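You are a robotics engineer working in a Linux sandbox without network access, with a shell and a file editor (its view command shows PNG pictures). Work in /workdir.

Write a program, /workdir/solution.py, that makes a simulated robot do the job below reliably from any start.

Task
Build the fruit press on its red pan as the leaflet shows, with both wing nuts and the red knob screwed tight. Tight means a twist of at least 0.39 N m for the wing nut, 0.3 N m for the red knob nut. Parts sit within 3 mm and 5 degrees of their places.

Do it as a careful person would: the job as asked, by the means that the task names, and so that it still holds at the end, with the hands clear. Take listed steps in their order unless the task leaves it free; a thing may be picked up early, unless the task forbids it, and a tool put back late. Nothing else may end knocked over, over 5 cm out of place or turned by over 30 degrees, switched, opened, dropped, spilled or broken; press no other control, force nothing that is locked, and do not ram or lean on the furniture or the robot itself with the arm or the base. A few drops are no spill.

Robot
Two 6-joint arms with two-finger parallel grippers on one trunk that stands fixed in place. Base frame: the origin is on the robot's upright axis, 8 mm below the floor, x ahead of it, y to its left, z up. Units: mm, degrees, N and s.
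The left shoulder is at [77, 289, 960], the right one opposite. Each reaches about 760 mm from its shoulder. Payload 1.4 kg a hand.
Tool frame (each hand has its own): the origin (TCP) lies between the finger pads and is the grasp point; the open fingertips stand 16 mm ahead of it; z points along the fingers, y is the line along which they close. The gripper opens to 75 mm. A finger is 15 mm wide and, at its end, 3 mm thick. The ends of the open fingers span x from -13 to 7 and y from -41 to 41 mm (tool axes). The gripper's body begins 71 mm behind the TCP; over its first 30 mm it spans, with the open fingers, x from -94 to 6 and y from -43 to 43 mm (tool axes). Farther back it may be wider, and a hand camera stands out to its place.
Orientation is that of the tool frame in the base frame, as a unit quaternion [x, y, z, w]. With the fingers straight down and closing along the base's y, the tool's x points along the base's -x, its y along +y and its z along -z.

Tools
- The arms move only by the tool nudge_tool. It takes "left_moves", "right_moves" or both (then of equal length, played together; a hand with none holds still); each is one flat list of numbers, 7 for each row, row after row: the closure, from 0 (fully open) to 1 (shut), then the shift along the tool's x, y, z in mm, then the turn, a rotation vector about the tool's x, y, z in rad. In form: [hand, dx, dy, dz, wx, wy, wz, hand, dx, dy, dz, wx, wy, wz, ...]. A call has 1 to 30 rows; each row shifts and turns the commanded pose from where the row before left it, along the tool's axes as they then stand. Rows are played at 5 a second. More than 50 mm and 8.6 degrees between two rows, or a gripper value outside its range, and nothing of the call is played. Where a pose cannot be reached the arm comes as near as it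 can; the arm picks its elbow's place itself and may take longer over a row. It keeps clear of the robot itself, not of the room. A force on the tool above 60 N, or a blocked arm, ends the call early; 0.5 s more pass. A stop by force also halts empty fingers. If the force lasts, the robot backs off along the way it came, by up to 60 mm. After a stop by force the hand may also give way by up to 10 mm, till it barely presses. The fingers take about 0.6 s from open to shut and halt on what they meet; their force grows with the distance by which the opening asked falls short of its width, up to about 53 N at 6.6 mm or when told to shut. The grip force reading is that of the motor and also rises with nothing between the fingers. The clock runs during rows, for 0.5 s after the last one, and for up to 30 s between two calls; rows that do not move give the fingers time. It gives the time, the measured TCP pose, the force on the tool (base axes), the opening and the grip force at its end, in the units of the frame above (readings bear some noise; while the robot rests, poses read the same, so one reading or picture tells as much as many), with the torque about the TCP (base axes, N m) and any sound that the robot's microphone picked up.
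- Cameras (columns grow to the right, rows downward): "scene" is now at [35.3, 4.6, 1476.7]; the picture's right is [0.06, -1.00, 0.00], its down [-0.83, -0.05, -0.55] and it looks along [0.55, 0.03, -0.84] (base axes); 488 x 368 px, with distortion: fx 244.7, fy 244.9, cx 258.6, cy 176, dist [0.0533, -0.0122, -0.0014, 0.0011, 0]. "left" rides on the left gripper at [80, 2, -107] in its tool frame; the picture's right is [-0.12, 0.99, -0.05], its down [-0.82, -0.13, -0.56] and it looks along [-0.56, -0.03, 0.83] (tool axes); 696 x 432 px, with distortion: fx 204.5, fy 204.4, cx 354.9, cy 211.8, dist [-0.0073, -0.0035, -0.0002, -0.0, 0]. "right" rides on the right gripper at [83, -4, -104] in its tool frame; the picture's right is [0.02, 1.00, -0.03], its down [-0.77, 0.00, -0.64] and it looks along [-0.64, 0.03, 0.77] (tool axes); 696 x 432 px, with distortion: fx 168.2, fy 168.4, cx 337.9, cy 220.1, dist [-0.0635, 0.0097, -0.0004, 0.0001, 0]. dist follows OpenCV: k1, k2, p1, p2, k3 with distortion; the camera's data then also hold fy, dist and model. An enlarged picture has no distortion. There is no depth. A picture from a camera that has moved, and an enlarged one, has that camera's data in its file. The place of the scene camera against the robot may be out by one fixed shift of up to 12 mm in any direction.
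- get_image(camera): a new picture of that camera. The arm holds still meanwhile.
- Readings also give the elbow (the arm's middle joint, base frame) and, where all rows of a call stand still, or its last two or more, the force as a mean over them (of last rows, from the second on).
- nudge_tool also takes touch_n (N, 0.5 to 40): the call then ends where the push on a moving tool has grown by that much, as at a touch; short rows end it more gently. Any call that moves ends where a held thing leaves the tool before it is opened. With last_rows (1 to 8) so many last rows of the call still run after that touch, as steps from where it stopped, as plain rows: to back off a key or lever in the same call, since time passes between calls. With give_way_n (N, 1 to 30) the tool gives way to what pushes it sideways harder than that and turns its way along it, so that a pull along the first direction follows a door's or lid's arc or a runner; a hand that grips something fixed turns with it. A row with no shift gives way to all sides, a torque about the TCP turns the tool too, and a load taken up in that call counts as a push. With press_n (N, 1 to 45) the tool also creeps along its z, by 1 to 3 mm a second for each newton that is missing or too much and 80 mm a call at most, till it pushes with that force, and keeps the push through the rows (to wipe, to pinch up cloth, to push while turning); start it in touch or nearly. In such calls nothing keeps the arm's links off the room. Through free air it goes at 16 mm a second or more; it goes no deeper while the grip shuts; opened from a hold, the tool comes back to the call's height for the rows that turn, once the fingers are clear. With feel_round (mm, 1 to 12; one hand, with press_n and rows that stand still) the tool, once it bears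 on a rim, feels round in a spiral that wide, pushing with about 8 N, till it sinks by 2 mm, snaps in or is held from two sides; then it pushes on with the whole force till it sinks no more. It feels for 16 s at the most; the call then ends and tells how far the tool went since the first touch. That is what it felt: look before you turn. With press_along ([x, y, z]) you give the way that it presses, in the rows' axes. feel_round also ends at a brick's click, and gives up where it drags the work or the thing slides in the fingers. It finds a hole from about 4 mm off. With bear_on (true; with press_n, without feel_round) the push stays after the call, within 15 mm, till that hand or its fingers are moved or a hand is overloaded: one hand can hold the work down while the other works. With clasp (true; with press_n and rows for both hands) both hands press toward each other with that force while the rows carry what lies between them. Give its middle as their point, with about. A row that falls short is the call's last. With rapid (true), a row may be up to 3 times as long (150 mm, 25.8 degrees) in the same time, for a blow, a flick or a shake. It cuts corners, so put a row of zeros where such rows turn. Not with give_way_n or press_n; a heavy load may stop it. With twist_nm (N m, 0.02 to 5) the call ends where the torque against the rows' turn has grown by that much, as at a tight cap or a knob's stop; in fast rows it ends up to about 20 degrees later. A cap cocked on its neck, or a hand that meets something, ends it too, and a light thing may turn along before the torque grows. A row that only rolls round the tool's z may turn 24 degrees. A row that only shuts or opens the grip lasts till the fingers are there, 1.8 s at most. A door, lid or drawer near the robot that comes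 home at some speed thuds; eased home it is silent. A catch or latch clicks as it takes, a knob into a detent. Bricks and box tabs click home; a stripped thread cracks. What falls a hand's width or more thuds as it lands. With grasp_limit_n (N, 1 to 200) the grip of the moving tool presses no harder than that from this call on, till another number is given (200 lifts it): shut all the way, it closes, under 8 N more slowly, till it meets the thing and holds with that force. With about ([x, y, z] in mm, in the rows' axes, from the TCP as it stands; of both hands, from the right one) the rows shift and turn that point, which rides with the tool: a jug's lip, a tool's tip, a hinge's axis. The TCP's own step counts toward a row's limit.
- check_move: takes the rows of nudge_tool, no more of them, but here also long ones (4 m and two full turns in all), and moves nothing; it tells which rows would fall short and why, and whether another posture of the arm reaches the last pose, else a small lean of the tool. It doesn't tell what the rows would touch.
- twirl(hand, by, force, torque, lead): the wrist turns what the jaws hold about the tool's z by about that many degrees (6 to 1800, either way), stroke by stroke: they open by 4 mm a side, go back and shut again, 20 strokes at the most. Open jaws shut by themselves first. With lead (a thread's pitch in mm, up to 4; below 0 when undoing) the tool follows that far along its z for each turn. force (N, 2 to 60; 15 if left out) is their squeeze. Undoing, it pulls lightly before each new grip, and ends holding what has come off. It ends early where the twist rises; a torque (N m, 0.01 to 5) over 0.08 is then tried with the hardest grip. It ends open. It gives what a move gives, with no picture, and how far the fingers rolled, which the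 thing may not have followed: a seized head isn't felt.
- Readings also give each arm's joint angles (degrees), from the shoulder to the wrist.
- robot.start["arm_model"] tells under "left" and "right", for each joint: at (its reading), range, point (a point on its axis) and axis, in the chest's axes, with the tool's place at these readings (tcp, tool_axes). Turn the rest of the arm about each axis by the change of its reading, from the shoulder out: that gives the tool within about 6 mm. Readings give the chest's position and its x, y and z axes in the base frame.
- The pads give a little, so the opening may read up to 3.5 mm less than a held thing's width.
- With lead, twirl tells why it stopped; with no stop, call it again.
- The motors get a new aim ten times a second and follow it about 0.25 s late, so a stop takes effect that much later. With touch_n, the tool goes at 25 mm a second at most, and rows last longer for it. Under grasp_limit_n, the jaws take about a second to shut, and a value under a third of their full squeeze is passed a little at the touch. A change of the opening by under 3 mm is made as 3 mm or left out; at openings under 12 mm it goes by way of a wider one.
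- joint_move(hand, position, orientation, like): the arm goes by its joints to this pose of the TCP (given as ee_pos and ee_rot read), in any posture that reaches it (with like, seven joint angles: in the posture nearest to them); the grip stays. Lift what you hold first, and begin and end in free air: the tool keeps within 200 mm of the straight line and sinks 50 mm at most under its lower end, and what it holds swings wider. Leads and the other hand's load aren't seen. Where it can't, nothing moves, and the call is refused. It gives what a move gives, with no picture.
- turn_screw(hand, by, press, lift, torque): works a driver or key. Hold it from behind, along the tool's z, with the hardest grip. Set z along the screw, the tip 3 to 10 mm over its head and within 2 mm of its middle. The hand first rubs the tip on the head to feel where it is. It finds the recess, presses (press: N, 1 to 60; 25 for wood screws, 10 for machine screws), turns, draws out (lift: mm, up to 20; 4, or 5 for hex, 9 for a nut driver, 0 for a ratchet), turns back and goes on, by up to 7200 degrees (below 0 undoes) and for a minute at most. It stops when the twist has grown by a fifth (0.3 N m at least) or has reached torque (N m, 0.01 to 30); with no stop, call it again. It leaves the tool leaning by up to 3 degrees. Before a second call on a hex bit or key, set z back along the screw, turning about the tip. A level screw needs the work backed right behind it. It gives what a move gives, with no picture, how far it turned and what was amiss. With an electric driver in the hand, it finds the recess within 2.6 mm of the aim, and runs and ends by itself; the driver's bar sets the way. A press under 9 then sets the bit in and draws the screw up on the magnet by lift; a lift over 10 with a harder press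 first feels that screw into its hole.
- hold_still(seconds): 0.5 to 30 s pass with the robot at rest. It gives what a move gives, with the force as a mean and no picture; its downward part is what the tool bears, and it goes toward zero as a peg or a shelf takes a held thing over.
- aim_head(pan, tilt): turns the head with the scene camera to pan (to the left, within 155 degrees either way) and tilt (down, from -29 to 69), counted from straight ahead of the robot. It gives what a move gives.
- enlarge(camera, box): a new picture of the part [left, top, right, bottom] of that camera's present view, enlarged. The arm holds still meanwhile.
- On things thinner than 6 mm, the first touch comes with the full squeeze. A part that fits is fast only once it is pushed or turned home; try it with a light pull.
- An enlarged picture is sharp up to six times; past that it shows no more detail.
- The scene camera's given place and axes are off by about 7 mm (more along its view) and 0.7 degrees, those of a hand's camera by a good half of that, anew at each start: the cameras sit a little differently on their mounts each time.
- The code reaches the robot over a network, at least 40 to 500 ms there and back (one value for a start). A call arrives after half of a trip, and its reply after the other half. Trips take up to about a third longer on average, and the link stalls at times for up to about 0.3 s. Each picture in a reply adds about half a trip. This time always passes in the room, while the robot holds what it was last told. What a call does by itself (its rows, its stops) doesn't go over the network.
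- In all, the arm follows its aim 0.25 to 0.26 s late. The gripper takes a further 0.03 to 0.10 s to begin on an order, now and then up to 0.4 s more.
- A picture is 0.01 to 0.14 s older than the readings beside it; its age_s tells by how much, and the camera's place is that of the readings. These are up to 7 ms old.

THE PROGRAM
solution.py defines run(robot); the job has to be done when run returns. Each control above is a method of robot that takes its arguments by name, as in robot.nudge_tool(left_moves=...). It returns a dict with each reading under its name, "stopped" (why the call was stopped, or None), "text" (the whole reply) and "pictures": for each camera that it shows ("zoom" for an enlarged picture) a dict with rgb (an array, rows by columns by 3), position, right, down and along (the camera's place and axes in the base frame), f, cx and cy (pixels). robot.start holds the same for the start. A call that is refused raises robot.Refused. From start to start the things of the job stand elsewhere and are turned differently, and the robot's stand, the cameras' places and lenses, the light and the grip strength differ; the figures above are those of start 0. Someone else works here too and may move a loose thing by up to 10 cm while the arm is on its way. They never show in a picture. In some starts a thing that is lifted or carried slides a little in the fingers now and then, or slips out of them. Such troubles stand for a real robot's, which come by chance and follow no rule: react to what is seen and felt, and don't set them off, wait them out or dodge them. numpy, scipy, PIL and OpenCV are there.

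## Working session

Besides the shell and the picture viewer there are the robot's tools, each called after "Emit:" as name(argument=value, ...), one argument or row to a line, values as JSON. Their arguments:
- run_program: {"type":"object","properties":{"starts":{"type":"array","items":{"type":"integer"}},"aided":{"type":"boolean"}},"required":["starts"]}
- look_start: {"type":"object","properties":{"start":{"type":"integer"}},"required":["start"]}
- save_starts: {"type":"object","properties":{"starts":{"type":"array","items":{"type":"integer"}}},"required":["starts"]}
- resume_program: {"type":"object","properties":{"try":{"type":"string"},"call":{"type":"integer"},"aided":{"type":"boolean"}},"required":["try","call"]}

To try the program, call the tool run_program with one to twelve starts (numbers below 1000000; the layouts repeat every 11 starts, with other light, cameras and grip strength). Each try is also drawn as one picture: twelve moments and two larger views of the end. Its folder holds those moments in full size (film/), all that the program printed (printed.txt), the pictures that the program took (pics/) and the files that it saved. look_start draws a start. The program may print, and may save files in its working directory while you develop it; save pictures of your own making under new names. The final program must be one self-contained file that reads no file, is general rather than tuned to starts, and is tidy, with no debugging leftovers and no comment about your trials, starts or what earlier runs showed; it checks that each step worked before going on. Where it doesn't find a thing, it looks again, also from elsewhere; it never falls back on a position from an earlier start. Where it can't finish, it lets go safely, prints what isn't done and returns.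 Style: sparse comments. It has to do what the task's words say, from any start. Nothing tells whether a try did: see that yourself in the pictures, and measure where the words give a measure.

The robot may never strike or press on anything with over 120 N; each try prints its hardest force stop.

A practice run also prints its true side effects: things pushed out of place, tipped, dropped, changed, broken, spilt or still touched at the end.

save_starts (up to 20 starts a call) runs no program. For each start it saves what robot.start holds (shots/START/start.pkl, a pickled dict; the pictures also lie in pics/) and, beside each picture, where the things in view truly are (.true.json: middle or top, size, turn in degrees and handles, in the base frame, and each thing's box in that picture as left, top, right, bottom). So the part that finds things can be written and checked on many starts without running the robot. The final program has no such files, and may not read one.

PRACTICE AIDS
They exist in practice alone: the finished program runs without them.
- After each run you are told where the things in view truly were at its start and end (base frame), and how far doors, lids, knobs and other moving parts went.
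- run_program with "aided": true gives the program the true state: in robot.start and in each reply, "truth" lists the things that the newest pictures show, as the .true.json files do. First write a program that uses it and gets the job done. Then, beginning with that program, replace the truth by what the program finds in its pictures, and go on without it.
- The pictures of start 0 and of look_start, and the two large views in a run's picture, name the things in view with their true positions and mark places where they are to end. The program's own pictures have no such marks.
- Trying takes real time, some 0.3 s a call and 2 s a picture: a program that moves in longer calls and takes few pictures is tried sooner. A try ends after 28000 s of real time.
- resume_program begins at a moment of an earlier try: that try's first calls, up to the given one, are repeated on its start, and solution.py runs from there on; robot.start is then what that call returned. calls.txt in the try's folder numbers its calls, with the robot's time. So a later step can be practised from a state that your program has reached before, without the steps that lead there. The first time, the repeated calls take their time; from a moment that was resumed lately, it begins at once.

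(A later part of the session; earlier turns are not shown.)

```bash
cd /workdir && cat src/plan.py
```

```text
CELL, CORNER, CELLS = 1.5, np.array([-90.0, -750.0]), np.array([720, 1000])
MARGINS = [1.5, 3, 4.5, 7.5, 12, 18, 30, 42]
CRAMP = np.array([12, 5, 2.2, 0.7, 0])
PAD = np.array([-0.75, 0, 9.1])
LEDGE, DETOUR, GAPE, RIM_GAPE, ELBOW_ROOM = 16.0, 4.0, 16.0, 22.0, 35.0
WALL = np.array([-110, 610, 0])
TILTS, LEANS, AZIMUTHS = (np.radians(np.arange(*span)) for span in [(-30, 91, 7.5), (0, 90, 7.5), (0, 360, 5)])


class Relief:
    """The heights of everything on the table and of the wall beyond its left end, widened by each of the margins."""

    def __init__(self, world, but=None, bare=None, more=()):
        heights, ledges = (np.full(CELLS, world.table + z, np.float32) for z in (TRAY, LEDGE))
        if bare is not None:
            corners = apply(bare, but.shape.corners)
            middle, radius = cv2.minEnclosingCircle(self.cells(corners)[:, ::-1].astype(np.float32))
            for ground in heights, ledges:
                cv2.circle(ground, np.int32(middle), int(radius + 22 / CELL), corners[:, 2].min(), -1)
        for point in world.clutter[np.argsort(world.clutter[:, 2])]:
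            cv2.circle(heights, self.cells(point)[::-1], int(14 / CELL), point[2] + 4, -1)
        for shape, place in [(PLINTH, world.plinth), *world.blocks(but), *more]:
            for solid in shape.solids:
                self.stamp(heights, solid, place)
        x, y = self.cells(world.pan.home[:3, 3] + WALL)
        heights[x:, y:], self.maps = 2000, []
        for step in np.diff([0, *MARGINS]) / CELL:
            disc = norm(np.moveaxis(np.mgrid[-step:step + 1, -step:step + 1], 0, -1)) < step + 0.3
            heights = cv2.dilate(heights, disc.astype(np.uint8))
            self.maps.append(heights.ravel())
            heights = np.maximum(heights, ledges)

    @staticmethod
    def cells(points):
        return np.clip(((points[..., :2] - CORNER) / CELL + 0.5).astype(np.int32), 0, CELLS - 1)

    def stamp(self, heights, solid, place):
        cells = self.cells(apply(place, solid.corners))
        window = tuple(slice(a, b + 1) for a, b in zip(cells.min(axis=0), cells.max(axis=0)))
        planes = solid.planes @ inv(place)
        rise = np.where(np.abs(planes[:, 2]) < 1e-4, 1e-4, planes[:, 2])
        z = (0.4 - (np.moveaxis(np.mgrid[window], 0, -1) * CELL + CORNER) @ planes[:, :2].T - planes[:, 3]) / rise
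        top, bottom = z[..., rise > 0].min(axis=-1), z[..., rise < 0].max(axis=-1)
        heights[window] = np.maximum(heights[window], np.where(top > bottom, top - 0.4, 0))

    def excess(self, points, levels):
        """For each level of margin, how far each set of points must rise to be clear."""
        cells = self.cells(points) @ [CELLS[1], 1]
        return np.array([(self.maps[level][cells] - points[..., 2]).max(axis=-1) for level in levels])

    def lift(self, arm, tools, points, levels):
        """The same for tool poses, with points that ride on the tool, and with the arm."""
        placed = points @ np.swapaxes(tools[:, :3, :3], 1, 2) + tools[:, None, :3, 3]
        return np.maximum(self.excess(placed, levels) + 1.5, np.max(self.excess(arm.links(tools), [-2, -1]) + [[44], [30]], axis=0))


def ajar(width):
    return max(width + 6, 12.5)


class Grasp(NamedTuple):
    """The tool in the part's frame once the jaws have shut, and before that, as they may turn the part."""
    tool: np.ndarray
    width: float
    approach: np.ndarray
    opening: float
    cost: float


class Hold(NamedTuple):
    """Where to pinch a part: the height of the fingertips, the width there, and the hand's azimuth in degrees."""
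    low: float
    width: float
    cost: float = 0.0
    azimuth: float = 0.0
    at: tuple = (0, 0)
    twist: float = 0.0


def band_holds(radius, width, depths):
    return [Hold(low, width, cost + abs(along) / 10, flat + side, turned([radius, along, 0], np.radians(flat))[:2])
            for flat in (45, 90, 135) for side in (-90, 90) for along in (-9, 0, 9) for low, cost in depths]


def stave_holds(low, cost):
    return ([Hold(low, 11, cost + abs(x) / 8, at=(x, 0)) for x in (-7, 0, 7)] +
            [Hold(low, 11, cost + 1 + abs(twist) / 7, twist=twist) for twist in (-36, -24, -12, 12, 24, 36)] +
            [Hold(low, 31.6, cost + 0.5, 90)])


HOLDS = {
    "ring": band_holds(52.2, 17.6, [(4, 0)]),
    "hoop": band_holds(60.55, 2.7, [(6, 0), (8, 0.7)]),
    "stave": stave_holds(72, 0) + stave_holds(80, 1) + [Hold(84, 11, 3), Hold(84, 31.6, 3, 90), Hold(68, 31.6, 4, 90, (0, -5.5))],
    "long sleeve": [Hold(40, 17.5), Hold(47, 17.5, 0.7), Hold(32, 17.5, 4, at=(-2.5, 0))],
    "short sleeve": [Hold(21, 17.5), Hold(28, 17.5, 0.7), Hold(21, 17.5, 4, at=(-2.5, 0))],
    "plate": [Hold(100, 20.4), Hold(106, 20.4, 1), Hold(80, 20.4, 4)],
    "beam": [Hold(70, 11), Hold(70, 11, 0, 90), Hold(5, 31.4, 1)],
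    "nut": [Hold(3, 18.8, abs(skew) / 9, skew) for skew in (-17, 0, 17)] +
           [Hold(3, 18.8, 4 + twist / 8, 19 * way, twist=twist * way) for twist in (12, 24, 36) for way in (-1, 1)] +
           [Hold(10, 42, 3 + (skew / 10) ** 2, 90 + skew) for skew in (-24, -12, 0, 12, 24)],
    "handle": [Hold(2.6, 8.2, 0, azimuth, (24, 0)) for azimuth in (0, 180)],
    "knob": [Hold(5, 29.5)],
}
SPAN = {"nut": 42.0, "knob": 29.5}


def grasp_at(hold, tilt, size):
    axes = leaning(np.radians(hold.azimuth), tilt)
    pad = np.r_[hold.at, hold.low] * size + UP * 6.4 * (np.cos(tilt) + abs(np.sin(tilt)))
    tool, width = pose(pad - axes @ PAD, axes), hold.width * size
    return Grasp(tool, width, upright([0, 0, 0], np.radians(hold.twist)) @ tool,
                 max(width + 11, 16) + 0.5 * abs(hold.twist), hold.cost + 1.5 * tilt ** 2)


def grasps(holds, shape, size, palm):
    """The grasps in which only the pads meet the part."""
    for hold, tilt in itertools.product(holds, TILTS):
        grasp = grasp_at(hold, tilt, size)
        shut, wide = [min(shape.distance(apply(at, finger.skin)).min() for finger, at in jaws(tool, width))
                      for tool, width in ((grasp.tool, grasp.width), (grasp.approach, grasp.opening))]
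        if shut > -0.8 and wide > 0.5 and shape.distance(apply(grasp.tool, palm.skin)).min() > 5:
            yield grasp._replace(cost=grasp.cost + 4 * max(0, -shut) + 0.7 * max(0, 3.5 - wide))


def twins(kind, shape):
    """The turns that leave a part looking the same."""
    count = SYMMETRY.get(kind, 24)
    spins = upright([0, 0, 0], np.arange(count) * 2 * np.pi / count)
    if kind in REVERSIBLE:
        return np.vstack([spins, spins @ pose(UP * shape.corners[:, 2].max(), rot_x(np.pi))])
    return spins


def rate(arm, relief, tools, opening, rise, drop=0.0):
    """What it costs to come straight down by rise to each tool pose, and how far above it to let go."""
    cost, short = np.full(len(tools), np.inf), np.zeros(len(tools))
    margin = np.minimum(arm.margin(tools), arm.margin(raised(tools, rise)) + 3)
    usable = np.flatnonzero((margin > 3) & (tools[:, 2, 2] < 0.1))
    points = arm.skin(opening)
    for some in np.array_split(usable, len(usable) // 100 + 1):
        lift = relief.lift(arm, tools[some], points, range(len(CRAMP))).clip(0)
        price = np.where(lift > drop, np.inf, CRAMP[:, None] + 3 * lift / (drop + 3))
        cost[some] = price.min(axis=0) + (18 - margin[some]).clip(0) ** 2 / 45
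        short[some] = lift[price.argmin(axis=0), np.arange(len(some))]
    return cost, short


class Reach(NamedTuple):
    """For each of a list of grasps, the best way for an arm to hold a part at one place."""
    cost: np.ndarray
    part: np.ndarray
    short: np.ndarray


def reach(arm, relief, places, tools, openings, rise, drop=0.0):
    tools, openings = np.array(tools), np.array(openings)
    best = Reach(np.zeros(len(tools)), np.zeros(tools.shape), np.zeros(len(tools)))
    for opening in np.unique(openings):
        some = np.flatnonzero(openings == opening)
        rated = rate(arm, relief, (places @ tools[some, None]).reshape(-1, 4, 4), opening, rise, drop)
        cost, short = np.reshape(rated, (2, len(some), -1))
        pick = np.arange(len(some)), cost.argmin(axis=1)
        best.cost[some], best.part[some], best.short[some] = cost[pick], places[pick[1]], short[pick]
    return best


class Move(NamedTuple):
    cost: float
    arm: Arm
    thing: Thing
    grasp: Grasp
    source: np.ndarray
    target: np.ndarray
    short: float


class Planner:
    """Chooses arm, grasp and part for one kind of part."""

    def __init__(self, rig, world, kind):
        self.arms, self.world = list(rig.arms.values()), world
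        self.grasps = list(grasps(HOLDS[kind], world.shapes[kind], world.size, self.arms[0].palm))
        self.twins = twins(kind, world.shapes[kind])

    def picks(self, relief, place):
        """Jaws that turn a part between the rails of a tray would turn the tray too."""
        picks = {arm: reach(arm, relief, place @ self.twins, [g.approach for g in self.grasps],
                            [g.opening for g in self.grasps], 35) for arm in self.arms}
        racked = any(norm(gap(place, thing.home)[:3]) < 10 for thing in self.world.of("stave")
                     if thing.home[2, 3] > self.world.table + TRAY / 2)
        for pick in picks.values() if racked else ():
            pick.cost[:] += [20 * norm(gap(g.approach, g.tool)[3:]) for g in self.grasps]
        return picks

    def puts(self, relief, place, entry=20.0, drop=0.0):
        return {arm: reach(arm, relief, place @ self.twins, [g.tool for g in self.grasps],
                           [ajar(g.width) for g in self.grasps], entry + 15, drop) for arm in self.arms}

    def join(self, thing, picks, puts):
        total = np.array([picks[arm].cost + puts[arm].cost + [g.cost for g in self.grasps] for arm in self.arms])
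        which, k = np.unravel_index(total.argmin(), total.shape)
        arm = self.arms[which]
        return Move(total.min() + self.world.doubt(thing.kind, thing.pose), arm, thing, self.grasps[k],
                    picks[arm].part[k], puts[arm].part[k], puts[arm].short[k])

    def shun(self, grasp):
        """Makes a grasp that has failed, and those like it, dearer."""
        self.grasps = [g._replace(cost=g.cost + 2 * (norm(gap(g.approach, grasp.approach)[3:]) < 0.15)) for g in self.grasps]

    def next_move(self, things, seat):
        """The best move towards the seat, and whether it ends there or at a stop where the grasp is changed."""
        puts = self.puts(Relief(self.world), self.world.pan.pose @ seat.place, seat.entry, seat.drop)
        picks = {thing: self.picks(Relief(self.world, thing, thing.pose), thing.pose) for thing in things}
        best = min((self.join(thing, picks[thing], puts) for thing in things), key=lambda move: move.cost)
        cost, direct = best.cost, True
        if cost > DETOUR + 3:
            thing = min(things, key=lambda t: min((r.cost + [g.cost for g in self.grasps]).min() for r in picks[t].values()))
            for relief, place in stops(self.world, thing):
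                first = self.join(thing, picks[thing], self.puts(relief, place))
                total = first.cost + DETOUR
                if total < cost and (total := total + self.join(thing, self.picks(relief, place), puts).cost) < cost:
                    best, cost, direct = first, total, False
        if not np.isfinite(cost):
            raise Trouble(f"no arm can bring a {seat.kind} to its place")
        return best, direct

    def order(self, group):
        """The seats in an order that leaves room for the fingers: the reverse of taking the easiest out first."""
        world, order = self.world, []
        standing = {Thing(seat.kind, world.shapes[seat.kind], world.pan.pose @ seat.place): seat for seat in group}

        def effort(thing):
            relief = Relief(world, more=[(other.shape, other.pose) for other in standing if other is not thing])
            puts = self.puts(relief, thing.pose, standing[thing].entry, standing[thing].drop)
            return min((r.cost + [g.cost for g in self.grasps]).min() for r in puts.values())

        while standing:
            order.insert(0, standing.pop(min(standing, key=effort)))
        return order


class Sweep(NamedTuple):
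    """A stroke on a nut: the tilt of the fingers, and the azimuths between which they swing."""
    cost: float
    tilt: float
    low: float
    high: float


def turning_grasp(kind, tilt, size):
    """On a wing nut the fingers reach equally far to both sides, so that both wings can bear on them."""
    return grasp_at(Hold(3, 18.8, at=(13 * tilt - 6.5, 0)) if kind == "nut" else Hold(6, 29.5), tilt, size)


def turning_costs(arm, world, thing):
    """Tool poses on a nut, by tilt and azimuth, and what each costs."""
    relief, round_about = Relief(world, thing), upright((world.pan.pose @ thing.seat.place)[:3, 3], AZIMUTHS)
    tools = np.vstack([round_about @ turning_grasp(thing.kind, tilt, world.size).tool for tilt in LEANS])
    cost = rate(arm, relief, tools, SPAN[thing.kind] * world.size + GAPE, 30)[0] + 1.5 * LEANS.repeat(len(AZIMUTHS)) ** 2
    cost[np.isinf(rate(arm, relief, tools, turning_grasp(thing.kind, 0, world.size).width, 0)[0])] = np.inf
    return tools, cost


def best_sweep(costs, counts, starts=0.0, play=0.0):
    """The best stroke of so many notches; by azimuth, starts is the cost of beginning there and play the notches lost."""
    sweeps = []
    for count in counts:
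        worst = np.max([np.roll(costs, k, axis=1) for k in range(count + 1)], axis=0)
        worst += starts + 70 / np.maximum(count - play, 1.5)
        tilt, high = np.unravel_index(worst.argmin(), worst.shape)
        sweeps.append(Sweep(worst.min(), LEANS[tilt], AZIMUTHS[high] - AZIMUTHS[count], AZIMUTHS[high]))
    return min(sweeps)


def free_sweep(costs, kind):
    return best_sweep(costs, (18, 36) if kind == "nut" else (10, 14, 18, 24, 30, 36))


def firm_sweep(costs, kind, yaw):
    """A stroke for tightening; friction alone won't do for a wing nut, so its wings have to trail the fingers."""
    if kind != "nut":
        return best_sweep(costs, (6, 10))
    trail = (np.degrees(yaw - AZIMUTHS) + 15) % 180 - 15
    return best_sweep(costs, (3, 5, 7, 10, 14), np.interp(trail, [35, 60, 90, 100], [0, 4, 30, 200]), (25 - trail).clip(0) / 5)


def rim_grasps(size):
    """Tool poses in the pan's frame that pinch the straight parts of its rim."""
    spots = [upright([0, 0, 0], k * np.pi / 2) @ pose([out * size, along * size, 3.3], rot_y(lean))
             for k, (out, half) in enumerate([(114.3, 33), (76.5, 72)] * 2) for along in (-half, half) for lean in (0, 0.1, 0.2)]
    return np.vstack([spots @ grasp_at(Hold(0, 0, 0, side), tilt, size).tool
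                      for side in (-90, 90) for tilt in np.radians(np.arange(-15, 58, 3))])


def share_out(rig, world, thing):
    """Which arm holds the pan by its rim and how, and what each pose on the nut then costs the other."""
    options, tools, at = [], world.pan.pose @ rim_grasps(world.size), (world.pan.pose @ thing.seat.place)[:3, 3]
    for holder, turner in itertools.permutations(rig.arms.values()):
        cost = rate(holder, Relief(world), tools, RIM_GAPE, 35)[0] + 15 * np.abs(tools[:, 2, 1])
        cost -= norm((tools @ [0, 0, -100, 1])[:, :2] - at[:2]) / 40
        turning, effort = turning_costs(turner, world, thing)
        usable = np.isfinite(effort)
        while np.isfinite(cost.min()) and usable.any():
            k, total = cost.argmin(), effort.copy()
            balls = holder.balls(tools[k])
            room = np.minimum(turner.room(turning[usable], balls), turner.room(raised(turning[usable], 30), balls))
            total[usable] += np.where(room < ELBOW_ROOM, np.inf, (2 - room / ELBOW_ROOM).clip(0) * 2)
            total = total.reshape(len(LEANS), -1)
            firm = np.mean([firm_sweep(total, thing.kind, yaw).cost for yaw in turns(thing.kind, 15)])
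            options.append((cost[k] + free_sweep(total, thing.kind).cost + firm, holder, inv(world.pan.pose) @ tools[k], total))
            cost[norm((tools - tools[k]) @ [0, 0, -100, 1]) < 15] = np.inf
    if not np.isfinite(min([option[0] for option in options], default=np.inf)):
        raise Trouble(f"the arms can't both hold the pan and turn the {thing.kind}")
    return min(options, key=lambda option: option[0])[1:]


def stops(world, thing):
    """Free places, well apart and near the pan, where a part could be stood; each with the relief to judge it by."""
    radius = norm(thing.shape.corners[:, :2]).max()
    footprint = np.vstack([polygon(r, 0, 16) for r in np.linspace(0, radius, 5)])
    spots = np.vstack([world.flats, world.clearings]) if radius < 30 else world.clearings[:3 if radius < 60 else 2]
    spots = spots[np.argsort(norm(spots - world.pan.at * [0.8, 0.3, 1]))]
    crowded = Relief(world, thing).excess((spots * [1, 1, 0] + UP * (world.table + LEDGE + 1))[:, None] + footprint, [6])[0] > 0
    chosen = []
    for spot in spots[~crowded] if thing.kind != "beam" else ():
        if len(chosen) < 7 and all(norm(spot - other) > 70 for other in chosen):
            chosen.append(spot)
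            relief = Relief(world, thing, pose(spot))
            for yaw in turns(thing.kind, 22.5):
                yield relief, upright(spot, yaw)


def refuge(world, move, grip):
    """Where to leave a held part: at a free place, or else where it was found."""
    thing = move.thing
    for relief, place in itertools.chain(stops(world, thing), [(Relief(world, thing, thing.home), thing.home)]):
        best = reach(move.arm, relief, place @ twins(thing.kind, thing.shape), [grip], [ajar(move.grasp.width)], 35, 3)
        if best.cost[0] < (np.inf if place is thing.home else 3):
            return best.part[0]
    return move.source


def drawn_in(arm, tools):
    """The nearest poses that the arm can reach."""
    q = arm.posture(tools)[0]
    q += np.outer((JOINT_LOW[2] + arm.offset[2] - q[:, 2]).clip(0), [0, -0.5, 1, -0.5, 0, 0])
    return arm.base @ fk(arm.hand, q.clip(JOINT_LOW + arm.offset, JOINT_HIGH + arm.offset))


def route(arm, relief, balls, start, end, points):
    """Rows that go up from one tool pose, over everything, and down to another."""
    for level, aside in (5, 0), (4, 0), (3, 0), (3, 30), (3, -30), (2, 0), (2, 30), (2, -30):
        if rows := arch(arm, relief, balls, start, end, points, level, aside):
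            return rows
    raise Trouble("there is no clear way for the arm")


def arch(arm, relief, balls, start, end, points, level, aside):
    columns, heights = [], np.arange(0, 330, 15)
    for tool in start, end:
        stack = drawn_in(arm, pose(np.outer(np.interp(heights, [30, 90], [0, aside]), [0, 1, 0])) @ raised(tool, heights))
        tight, free = relief.lift(arm, stack, points, [0, level])
        blocked = (tight > 0) & (norm(stack[:, :2, 3] - tool[:2, 3]) > 1.5)
        stack = stack[:np.argmax(np.r_[False, blocked[1:], True])]
        columns.append([stack[:k + 1] for k in np.flatnonzero(free[:len(stack)] < -1.5 * level)[::-1][::2]])
    detours = [(a, b, bow) for a, b in itertools.product(*columns) for bow in (0, 0.15, 0.3, 0.5)]
    along = np.linspace(0, 1, 45)[:, None]
    for up, down, bow in sorted(detours, key=lambda d: len(d[0]) + len(d[1]) + 20 * d[2]):
        hump = np.array([0, -bow, bow / 3, 0, 0, 0])
        path = lambda a, b, s: a + s * (b - a) + 4 * s * (1 - s) * hump
        tools = arm.base @ fk(arm.hand, path(arm.posture(up[-1])[0], arm.posture(down[-1])[0], along))
        room = arm.room(np.vstack([up, tools, down]), balls)
        if (relief.lift(arm, tools, points, [level]).max() < -1.5 * level and
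                room.min() > min(ELBOW_ROOM, room[0], room[-len(down)]) - 8):
            up, down = [np.array([arm.joints_for(tool) for tool in column]) for column in ([start, *up[1:]], [end, *down[1:]])]
            return arm.through(up) + arm.rows(functools.partial(path, up[-1], down[-1])) + arm.through(down[::-1])
    return None


def facing(arm, world, spots, azimuths, point):
    """Tool poses at the spots, and how badly the hand's camera sees the point from each."""
    tools = np.vstack([pose(spot, leaning(azimuths, tilt)) for spot in spots for tilt in np.radians([35, 43, 51, 59])])
    seen = unit((inv(tools) @ np.r_[point, 1])[:, :3] - arm.mount[:3, 3])
    cramped = Relief(world).lift(arm, tools, arm.skin(75)[::9], [6])[0] > -10
    return tools, norm(seen - unit([-0.35, 0, 1])) + (10 - arm.margin(tools)).clip(0) + 20 * cramped


def lookout(arm, world, move=None):
    """A tool pose to one side, above everything and out of the way of a move, with a view of the press."""
    spots = [[x, np.clip(world.pan.at[1] - SIDE[arm.hand] * aside, -600, 600), world.table + 310]
             for x in (240, 290, 340) for aside in range(380, 700, 60)]
    tools, cost = facing(arm, world, spots, SIDE[arm.hand] * np.radians(np.arange(10, 90, 8)), world.pan.at + 90 * UP)
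    cost += norm(tools[:, :3, 3] - world.pan.at) / 300
    if move:
        ends = move.arm.posture(drawn_in(move.arm, raised(np.array([move.source, move.target]) @ move.grasp.tool, 150)))[0]
        for tool in [move.source @ move.grasp.tool, *move.arm.base @ fk(move.arm.hand, np.linspace(*ends, 4))]:
            cost += (2 * ELBOW_ROOM - arm.room(tools, move.arm.balls(tool))).clip(0) / 20
    return tools[cost.argmin()]


def vantage(arm, world, point, side):
    """A tool pose above everything, with a closer view of a point from one side."""
    x, y, _ = point - base_of(arm.hand)
    azimuths = np.arctan2(y, x) + side * np.linspace(0.2, 0.9, 6)
    spots = [np.maximum(point - turned([back, 0, -290], azimuths[3]), [200, -600, 0]) for back in range(0, 400, 50)]
    tools, cost = facing(arm, world, spots, azimuths, point)
    return tools[cost.argmin()]


class Seat(NamedTuple):
    """Where a part belongs in the pan's frame, how far above that it enters, and from how high it may be let go."""
    kind: str
    place: np.ndarray
    entry: float
    drop: float


def seats(size):
    def seat(kind, x, z, top, drop, turn=0.0, yaw=0.0):
        return Seat(kind, upright([0, 0, 0], turn) @ upright([x * size, 0, z * size], yaw), (top - z) * size, drop)

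    return [[seat("ring", 0, 0, ROD_TOP, 6)],
            [seat("stave", 52.2, 3, 16.3, 6, k * np.pi / 4, np.pi / 2) for k in range(8)],
            [seat("long sleeve", x, 10.6, ROD_TOP, 45) for x in (-ROD, ROD)],
            [seat("hoop", 0, 71.9, ROD_TOP, 23)],
            [seat("plate", 0, 0, 96, 3)],
            [seat("short sleeve", x, 89, ROD_TOP, 10) for x in (-ROD, ROD)],
            [seat("beam", 0, 132.4, ROD_TOP, 3)],
            [seat("nut", x, 146.4, ROD_TOP, 2) for x in (-ROD, ROD)],
            [seat("handle", 0, 200.7, 224.4, 2)],
            [seat("knob", 0, 213.1, 224.4, 2)]]
```

```bash
cd /workdir && cat src/arm.py src/kin.py src/head.py
```

```text
class Trouble(Exception):
    """A step didn't work."""


PLAY = np.radians(0.09)
DRAG = np.radians([0.21, 0.25, 0.13, 0.13, 0.24, 0.25])
STIFFNESS = np.array([75, 75, 75, 10, 10, 10])
CREEP = np.radians(0.05)
RUN_UP = np.radians([0.2, 0, 0, 0, 0.4, 0.4])
JOINT_LOW = np.radians([-140, -60, 28, -85, -80, -115])
JOINT_HIGH = np.radians([140, 110, 168, 85, 80, 115])
STAND_FRONT, STAND_TOP = 166.0, 861.0


def sag(hand, q):
    """How far the links hang beyond the motors' readings."""
    tool, points, axes = chain(hand, q)
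    masses = [(1, 1.5, (points[1] + points[2]) / 2), (2, 1.0, (points[2] + points[3]) / 2),
              (3, 0.45, points[3]), (4, 0.4, points[4]), (5, 1.0, points[4] + 60 * tool[:3, 2])]
    torque = np.zeros(6)
    for last, mass, at in masses:
        lever = at - points[:last + 1]
        torque[:last + 1] += 0.00981 * mass * (axes[:last + 1, 1] * lever[:, 0] - axes[:last + 1, 0] * lever[:, 1])
    angles = torque * [0, 0.035, 0, 0.29, 0.6, 0]
    angles[4] += 0.1 * np.tanh(torque[4] / 0.05)
    return np.radians(angles)


def fused_joints(hand, reply):
    """Joint angles from the rounded joint and pose readings together."""
    q = read_joints(hand, reply)
    tool, points, axes = chain(hand, q)
    jacobian = np.vstack([np.cross(axes, tool[:3, 3] - points).T, axes.T, np.eye(6)])
    weight = 1 / np.r_[[0.12] * 3, [0.0007] * 3, [0.0006] * 6]
    miss = np.r_[gap(read_pose(hand, reply), tool), np.zeros(6)]
    return q + np.linalg.lstsq(jacobian * weight[:, None], miss * weight, rcond=None)[0]


def camera_pose(picture):
    u, _, v = np.linalg.svd(np.column_stack([picture["right"], picture["down"], picture["along"]]))
    return pose(picture["position"], u @ v)


def eased(count):
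    """Fractions of a path that start and end slowly."""
    speed = np.minimum(1, np.minimum(np.arange(1, count + 1), np.arange(count, 0, -1)) / 2.5)
    return np.cumsum(speed) / speed.sum()


class Arm:
    """One arm: what it is told, what it reads, and the calibrated model of where it truly is."""

    def __init__(self, rig, hand):
        self.rig, self.hand = rig, hand
        start = rig.robot.start
        self.q = self.wish = fused_joints(hand, start)
        self.aim = self.goal = fk(hand, self.q)
        self.offset, self.base = np.zeros(6), np.eye(4)
        self.mount = inv(self.aim) @ camera_pose(start["pictures"][hand])
        self.palm = palm_shape(self.mount[:3, 3])
        self.bias, self.way = np.zeros(6), np.zeros(6)
        self.slack, self.closure, self.width = 0.0, 0.0, start[hand + "_width"]
        self.force, self.torque = np.zeros(3), np.zeros(3)

    @property
    def other(self):
        return next(arm for arm in self.rig.arms.values() if arm is not self)

    def true_joints(self, q, slack=0.0):
        return q + self.offset + sag(self.hand, q + self.offset) + [slack, 0, 0, 0, 0, 0]

    def true_pose(self, q, slack=0.0):
        return self.base @ fk(self.hand, self.true_joints(q, slack))

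    def tool(self):
        return self.true_pose(self.q, self.slack)

    def posture(self, tool):
        return ik(self.hand, inv(self.base) @ tool)

    def joints_for(self, tool):
        q = self.posture(tool)[0]
        return q - self.offset - sag(self.hand, q)

    def margin(self, tool):
        """Degrees left to the nearest joint limit or to full stretch; negative when out of reach."""
        q = self.posture(tool)[0] - self.offset
        return np.degrees(np.minimum(q - JOINT_LOW, JOINT_HIGH - q).min(axis=-1))

    def skin(self, opening):
        """Points all over the hand."""
        return np.vstack([self.palm.skin] + [apply(at, shape.skin) for shape, at in jaws(np.eye(4), opening)])

    def spared(self, q):
        """The nearest motor angles that keep the hand as far from the robot's stand as the robot demands."""
        tool = fk(self.hand, q + self.bias)
        if tool[0, 3] > 350:
            return q
        x, y, z = apply(tool, self.skin(self.width)).T
        inside = (x < STAND_FRONT) & (np.abs(y) < 440) & (z > STAND_TOP - 80) & (z < STAND_TOP)
        out, up = STAND_FRONT - x[inside].min(initial=STAND_FRONT), STAND_TOP - z[inside].min(initial=STAND_TOP)
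        return ik(self.hand, pose([out, 0, 0] if out < up else up * UP) @ tool)[0] - self.bias if out else q

    def links(self, tool):
        """Points along the middle of the upper arm, the forearm and the wrist."""
        _, points, axes = chain(self.hand, self.posture(tool)[0])
        shoulder, elbow, bend, wrist = np.moveaxis(points[..., 1:5, :], -2, 0)
        ends = [(shoulder, elbow), (elbow, bend), (bend, wrist), (wrist - 60 * axes[..., 4, :], wrist + 60 * axes[..., 4, :])]
        return apply(self.base, np.concatenate([np.linspace(a, b, 8, axis=-2) for a, b in ends], axis=-2)[..., 3:, :])

    def balls(self, tool):
        """Middles and radii of balls that enclose the arm and its hand."""
        hand = np.array([[0, 0, 0, 35], [-20, 0, -30, 45], [-15, 0, -70, 52], [-70, 0, -70, 52], [-44, 0, -120, 40],
                         [35, 0, -120, 25], [*self.mount[:3, 3] - 12 * UP, 30]])
        links = self.links(tool)
        middles = hand[:, :3] @ np.swapaxes(tool[..., :3, :3], -1, -2) + tool[..., None, :3, 3]
        return np.concatenate([links, middles], axis=-2), np.r_[[65] * links.shape[-2], hand[:, 3]]

    def room(self, tools, balls):
        """For each tool pose, how far the arm would be from the other arm's balls."""
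        middles, radii = self.balls(tools)
        apart = (cdist(middles.reshape(-1, 3), balls[0]) - balls[1]).min(axis=1)
        return (apart.reshape(middles.shape[:-1]) - radii).min(axis=-1)

    def blocks(self):
        tool = self.tool()
        return jaws(tool, self.width) + [(self.palm, tool)] + [(LINK, pose(p)) for p in self.links(tool)[::2]]

    def note(self, reply, passed=()):
        q = fused_joints(self.hand, reply)
        last = self.q[0]
        for angle in [a for a in passed if abs(a - q[0]) > 6 * PLAY] + [q[0]]:
            self.slack = float(np.clip(self.slack - (angle - last), -PLAY, PLAY))
            last = angle
        self.q = q
        self.width = reply[self.hand + "_width"]
        self.force = np.array(reply[self.hand + "_ft_force"])
        self.torque = np.array(reply[self.hand + "_ft_torque"])

    def trim(self):
        """Puts part of the joints' present lag down to their load, so that further rows make up for it."""
        lag = self.wish - self.q - [self.slack, 0, 0, 0, 0, 0]
        self.bias = self.bias + np.clip(lag * np.interp(np.abs(lag), [0.003, 0.015], [0.35, 0.9]), -0.04, 0.04)

    def run(self, joints, rest=1, opening=None, **options):
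        """Sets the jaws, then plays motor joint angles, leading each joint by its friction; tells why it stopped, if it did."""
        robot, joints = self.rig.robot, list(joints) + [joints[-1]] * rest
        for first in range(0, len(joints), 29):
            rows, batch, before = [], joints[first:first + 29], (self.aim, self.wish, self.way, self.closure)
            if opening is not None and not first:
                self.closure = float(np.clip(1 - opening / 75, 0, 1))
                rows = [self.closure] + [0] * 6
            for q in map(self.spared, batch):
                self.way = np.where(np.abs(q - self.wish) > CREEP, np.sign(q - self.wish), self.way)
                step = inv(self.aim) @ fk(self.hand, q + self.bias + DRAG * self.way)
                shift, turn = step[:3, 3].round(1), rotvec(step[:3, :3]).round(3)
                rows += [self.closure, *shift, *turn]
                self.aim, self.wish = self.aim @ pose(shift, rot(turn)), q
            try:
                reply = robot.nudge_tool(**{self.hand + "_moves": [float(x) for x in rows]}, **options)
            except robot.Refused as refusal:
                self.aim, self.wish, self.way, self.closure = before
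                raise Trouble(f"a move was refused ({refusal})")
            self.rig.note(reply, self, [q[0] for q in batch])
            short = "out of reach" in reply["text"]
            if short or reply["stopped"]:
                self.aim, self.wish, self.goal = fk(self.hand, self.q), self.q, self.tool()
                self.bias, self.way = np.zeros(6), np.zeros(6)
            if short:
                with contextlib.suppress(robot.Refused):
                    self.rig.note(robot.joint_move(hand=self.hand, position=reply[self.hand + "_ee_pos"],
                                                   orientation=reply[self.hand + "_ee_rot"],
                                                   like=reply[self.hand + "_joint angles"]))
                raise Trouble("the arm fell short")
            if "leant on" in reply["text"]:
                raise Trouble("the arm touched something")
            if reply["stopped"]:
                return reply["stopped"]
        return None

    def rows(self, path, speed=38.0, turn=0.115):
        """Motor joint angles along path(0..1), within so many mm and rad a row."""
        marks = np.linspace(0, 1, 31)
        poses = fk(self.hand, np.array([path(s) for s in marks]))
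        steps = np.array([gap(b, a) for a, b in zip(poses, poses[1:])])
        total = np.r_[0, np.cumsum(np.maximum(norm(steps[:, :3]) / speed, norm(steps[:, 3:]) / turn) + 1e-6)]
        count = int(np.ceil(total[-1] + min(1.8, total[-1] * 1.2) + 0.01))
        return [path(s) for s in np.interp(eased(count) * total[-1], total, marks)]

    def line(self, start, end, speed=38.0):
        step = gap(end, start)
        return self.rows(lambda s: self.joints_for(nudged(start, s * step)), speed)

    def through(self, stops):
        marks = np.linspace(0, 1, len(stops))
        return self.rows(lambda s: np.array([np.interp(s, marks, angles) for angles in np.transpose(stops)]))

    def swing(self, q, **options):
        """Straight in joint space to the given motor angles."""
        self.goal = self.true_pose(q)
        return self.run(self.through([self.wish, q]), **options)

    def glide(self, target, speed=20.0, **options):
        """In a straight line to a true tool pose."""
        start, self.goal = self.true_pose(self.wish), target
        return self.run(self.line(start, target, speed), **options)

    def miss(self, points=None):
        """How far points that ride with the tool still are from these goals."""
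        points = self.goal[:3, 3] if points is None else points
        return points - apply(self.tool() @ inv(self.goal), points)

    def settle(self, target, within=0.8, points=None):
        """Brings the tool down to a pose in free air, each joint always from the same side."""
        self.goal, q = target, self.joints_for(target)
        back = self.joints_for(raised(target, 8)) + RUN_UP - q
        for _ in range(4):
            self.trim()
            if self.run(self.through([self.wish, q + back]) + [q + back * s for s in (1, 0.6, 0.3, 0.1, 0)], 0):
                raise Trouble("the hand met something")
            if norm(self.miss(points) * [1, 1, 0.3]).max() < within:
                break

    def lead(self, point, force, torque=(0, 0, 0)):
        """By how much the joints must be told to go on to exert a force at a point, and a torque."""
        _, points, axes = chain(self.hand, self.true_joints(self.q))
        return ((np.cross(point - apply(self.base, points), force) / 1000 + torque) * axes).sum(axis=1) / STIFFNESS

    def shake(self, point, force):
        """Where the tool is held up above its goal, bears straight down on a point and rocks."""
        resting = self.joints_for(raised(self.goal, -self.miss(point)[2]))
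        pushes = [0 * UP, -UP / 3, -2 * UP / 3, *np.tile(polygon(0.22, -1, 6), (2, 1)), -2 * UP / 3, -UP / 3]
        return self.run([resting + self.lead(point, force * push) for push in pushes] + [self.wish])

    def relax(self):
        """Stops pushing against whatever holds the tool."""
        self.glide(self.tool())

    def open_to(self, width, rest=0):
        return self.run([self.wish], rest, width)


class Rig:
    """The robot: both arms and the scene camera."""

    def __init__(self, robot):
        self.robot = robot
        self.arms = {hand: Arm(self, hand) for hand in SIDE}
        self.scene = camera_pose(robot.start["pictures"]["scene"])
        self.lens = {name: {k: v for k, v in picture.items() if k != "rgb"} | {"size": picture["rgb"].shape[1::-1]}
                     for name, picture in robot.start["pictures"].items()}
        self.reply = robot.start

    def note(self, reply, mover=None, passed=()):
        self.reply = reply
        for arm in self.arms.values():
            arm.note(reply, passed if arm is mover else ())

    def camera(self, name):
        return self.scene if name == "scene" else self.arms[name].tool() @ self.arms[name].mount

    def rebase(self, change):
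        self.scene = change @ self.scene
        for arm in self.arms.values():
            arm.base = change @ arm.base
            arm.goal = arm.true_pose(arm.wish)

UP = np.array([0.0, 0.0, 1.0])
SIDE = {"left": -1.0, "right": 1.0}


def norm(v):
    return np.linalg.norm(v, axis=-1)


def unit(v):
    return np.asarray(v, float) / norm(v)[..., None]


def rot(vec):
    return Rotation.from_rotvec(vec).as_matrix()


def rotvec(mat):
    return Rotation.from_matrix(mat).as_rotvec()


def about(axis, angle):
    i, j = (axis + 1) % 3, (axis + 2) % 3
    r = np.zeros(np.shape(angle) + (3, 3))
    r[..., axis, axis] = 1
    r[..., i, i] = r[..., j, j] = np.cos(angle)
    r[..., j, i], r[..., i, j] = np.sin(angle), -np.sin(angle)
    return r


rot_x, rot_y, rot_z = (functools.partial(about, axis) for axis in range(3))


def pose(p=(0, 0, 0), r=np.eye(3)):
    t = np.zeros(np.broadcast_shapes(np.shape(p)[:-1], r.shape[:-2]) + (4, 4))
    t[..., :3, :3], t[..., :3, 3], t[..., 3, 3] = r, p, 1
    return t


inv = np.linalg.inv


def apply(t, points):
    return np.asarray(points, float) @ t[:3, :3].T + t[:3, 3]


def raised(t, height):
    return pose(np.multiply.outer(height, UP)) @ t


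def nudged(t, step):
    """t shifted by step[:3] and turned by step[3:] about its own origin, in outer axes."""
    return pose(t[:3, 3] + step[:3], rot(step[3:6]) @ t[:3, :3])


def gap(a, b):
    """The step that takes b to a."""
    return np.r_[a[:3, 3] - b[:3, 3], rotvec(a[:3, :3] @ b[:3, :3].T)]


def wrap(a, period=2 * np.pi):
    return (a + period / 2) % period - period / 2


def yaw_of(place):
    return np.arctan2(place[1, 0] - place[0, 1], place[0, 0] + place[1, 1])


def tipped(place):
    return abs(place[2, 2]) < 0.95


def upright(point, yaw):
    return pose(point, rot_z(yaw))


def leaning(azimuth, tilt):
    """Tool axes with the fingers leaning by tilt towards azimuth and closing level."""
    return rot_z(azimuth) @ rot_y(np.pi - tilt)


UPPER, FORE, WRIST, REACH_Z, REACH_X = 264.0, 252.24, 74.0, 166.28, 44.02
BEND = np.radians(103.76)


def base_of(hand):
    return np.array([60.0, -300.0 * SIDE[hand], 960.0])


def chain(hand, q):
    """Tool pose, joint points and joint axes; q is in the right arm's convention."""
    q = np.moveaxis(q, -1, 0)
    column = rot_z(q[0])
    out, n, up = np.moveaxis(column, -1, 0)
    wrist = column @ rot_y(q[1] + q[2] + q[3])
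    links = [base_of(hand) + 0 * out, 20 * out, UPPER * (column @ rot_y(q[1]))[..., 2],
             FORE * (column @ rot_y(q[1] + q[2] - BEND))[..., 0], WRIST * wrist[..., 2], 0 * out]
    points = np.cumsum(np.stack(links, axis=-2), axis=-2)
    r = wrist @ rot_x(q[4]) @ rot_z(q[5])
    return (pose(points[..., 5, :] + r @ [REACH_X, 0, REACH_Z], r), points,
            np.stack([up, n, n, n, wrist[..., 0], r[..., 2]], axis=-2))


def fk(hand, q):
    return chain(hand, q)[0]


def ik(hand, t):
    """Joint angles (elbow up) and the shoulder-to-wrist span."""
    r = t[..., :3, :3]
    x, y, z = np.moveaxis(t[..., :3, 3] - r @ [REACH_X, 0, REACH_Z] - base_of(hand), -1, 0)
    yaw = np.arctan2(y, x)
    r = rot_z(-yaw) @ r
    dip = np.arctan2(r[..., 0, 2], r[..., 2, 2]) % (2 * np.pi)
    r = rot_y(-dip) @ r
    a, b = np.hypot(x, y) - 20 - WRIST * np.sin(dip), z - WRIST * np.cos(dip)
    span = np.hypot(a, b)
    fold = np.arccos(np.clip((span ** 2 - UPPER ** 2 - FORE ** 2) / (2 * UPPER * FORE), -1, 1))
    shoulder = np.arctan2(a, b) - np.arctan2(FORE * np.sin(fold), UPPER + FORE * np.cos(fold))
    elbow = BEND - np.pi / 2 + fold
    return np.stack([yaw, shoulder, elbow, wrap(dip - shoulder - elbow), np.arctan2(-r[..., 1, 2], r[..., 2, 2]),
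                     np.arctan2(-r[..., 0, 1], r[..., 0, 0])], axis=-1), span


def read_joints(hand, reply):
    a = np.radians(np.delete(reply[hand + "_joint angles"], 2))
    a[4] -= np.pi / 2
    a[[0, 4, 5]] *= SIDE[hand]
    return a


def read_pose(hand, reply):
    return pose(reply[hand + "_ee_pos"], Rotation.from_quat(reply[hand + "_ee_rot"]).as_matrix())
"""Builds the fruit press shown on the leaflet."""
import contextlib
import functools
import itertools
from typing import NamedTuple

import cv2
import numpy as np
from scipy import ndimage, sparse
from scipy.spatial import ConvexHull
from scipy.spatial.distance import cdist
from scipy.spatial.transform import Rotation
```

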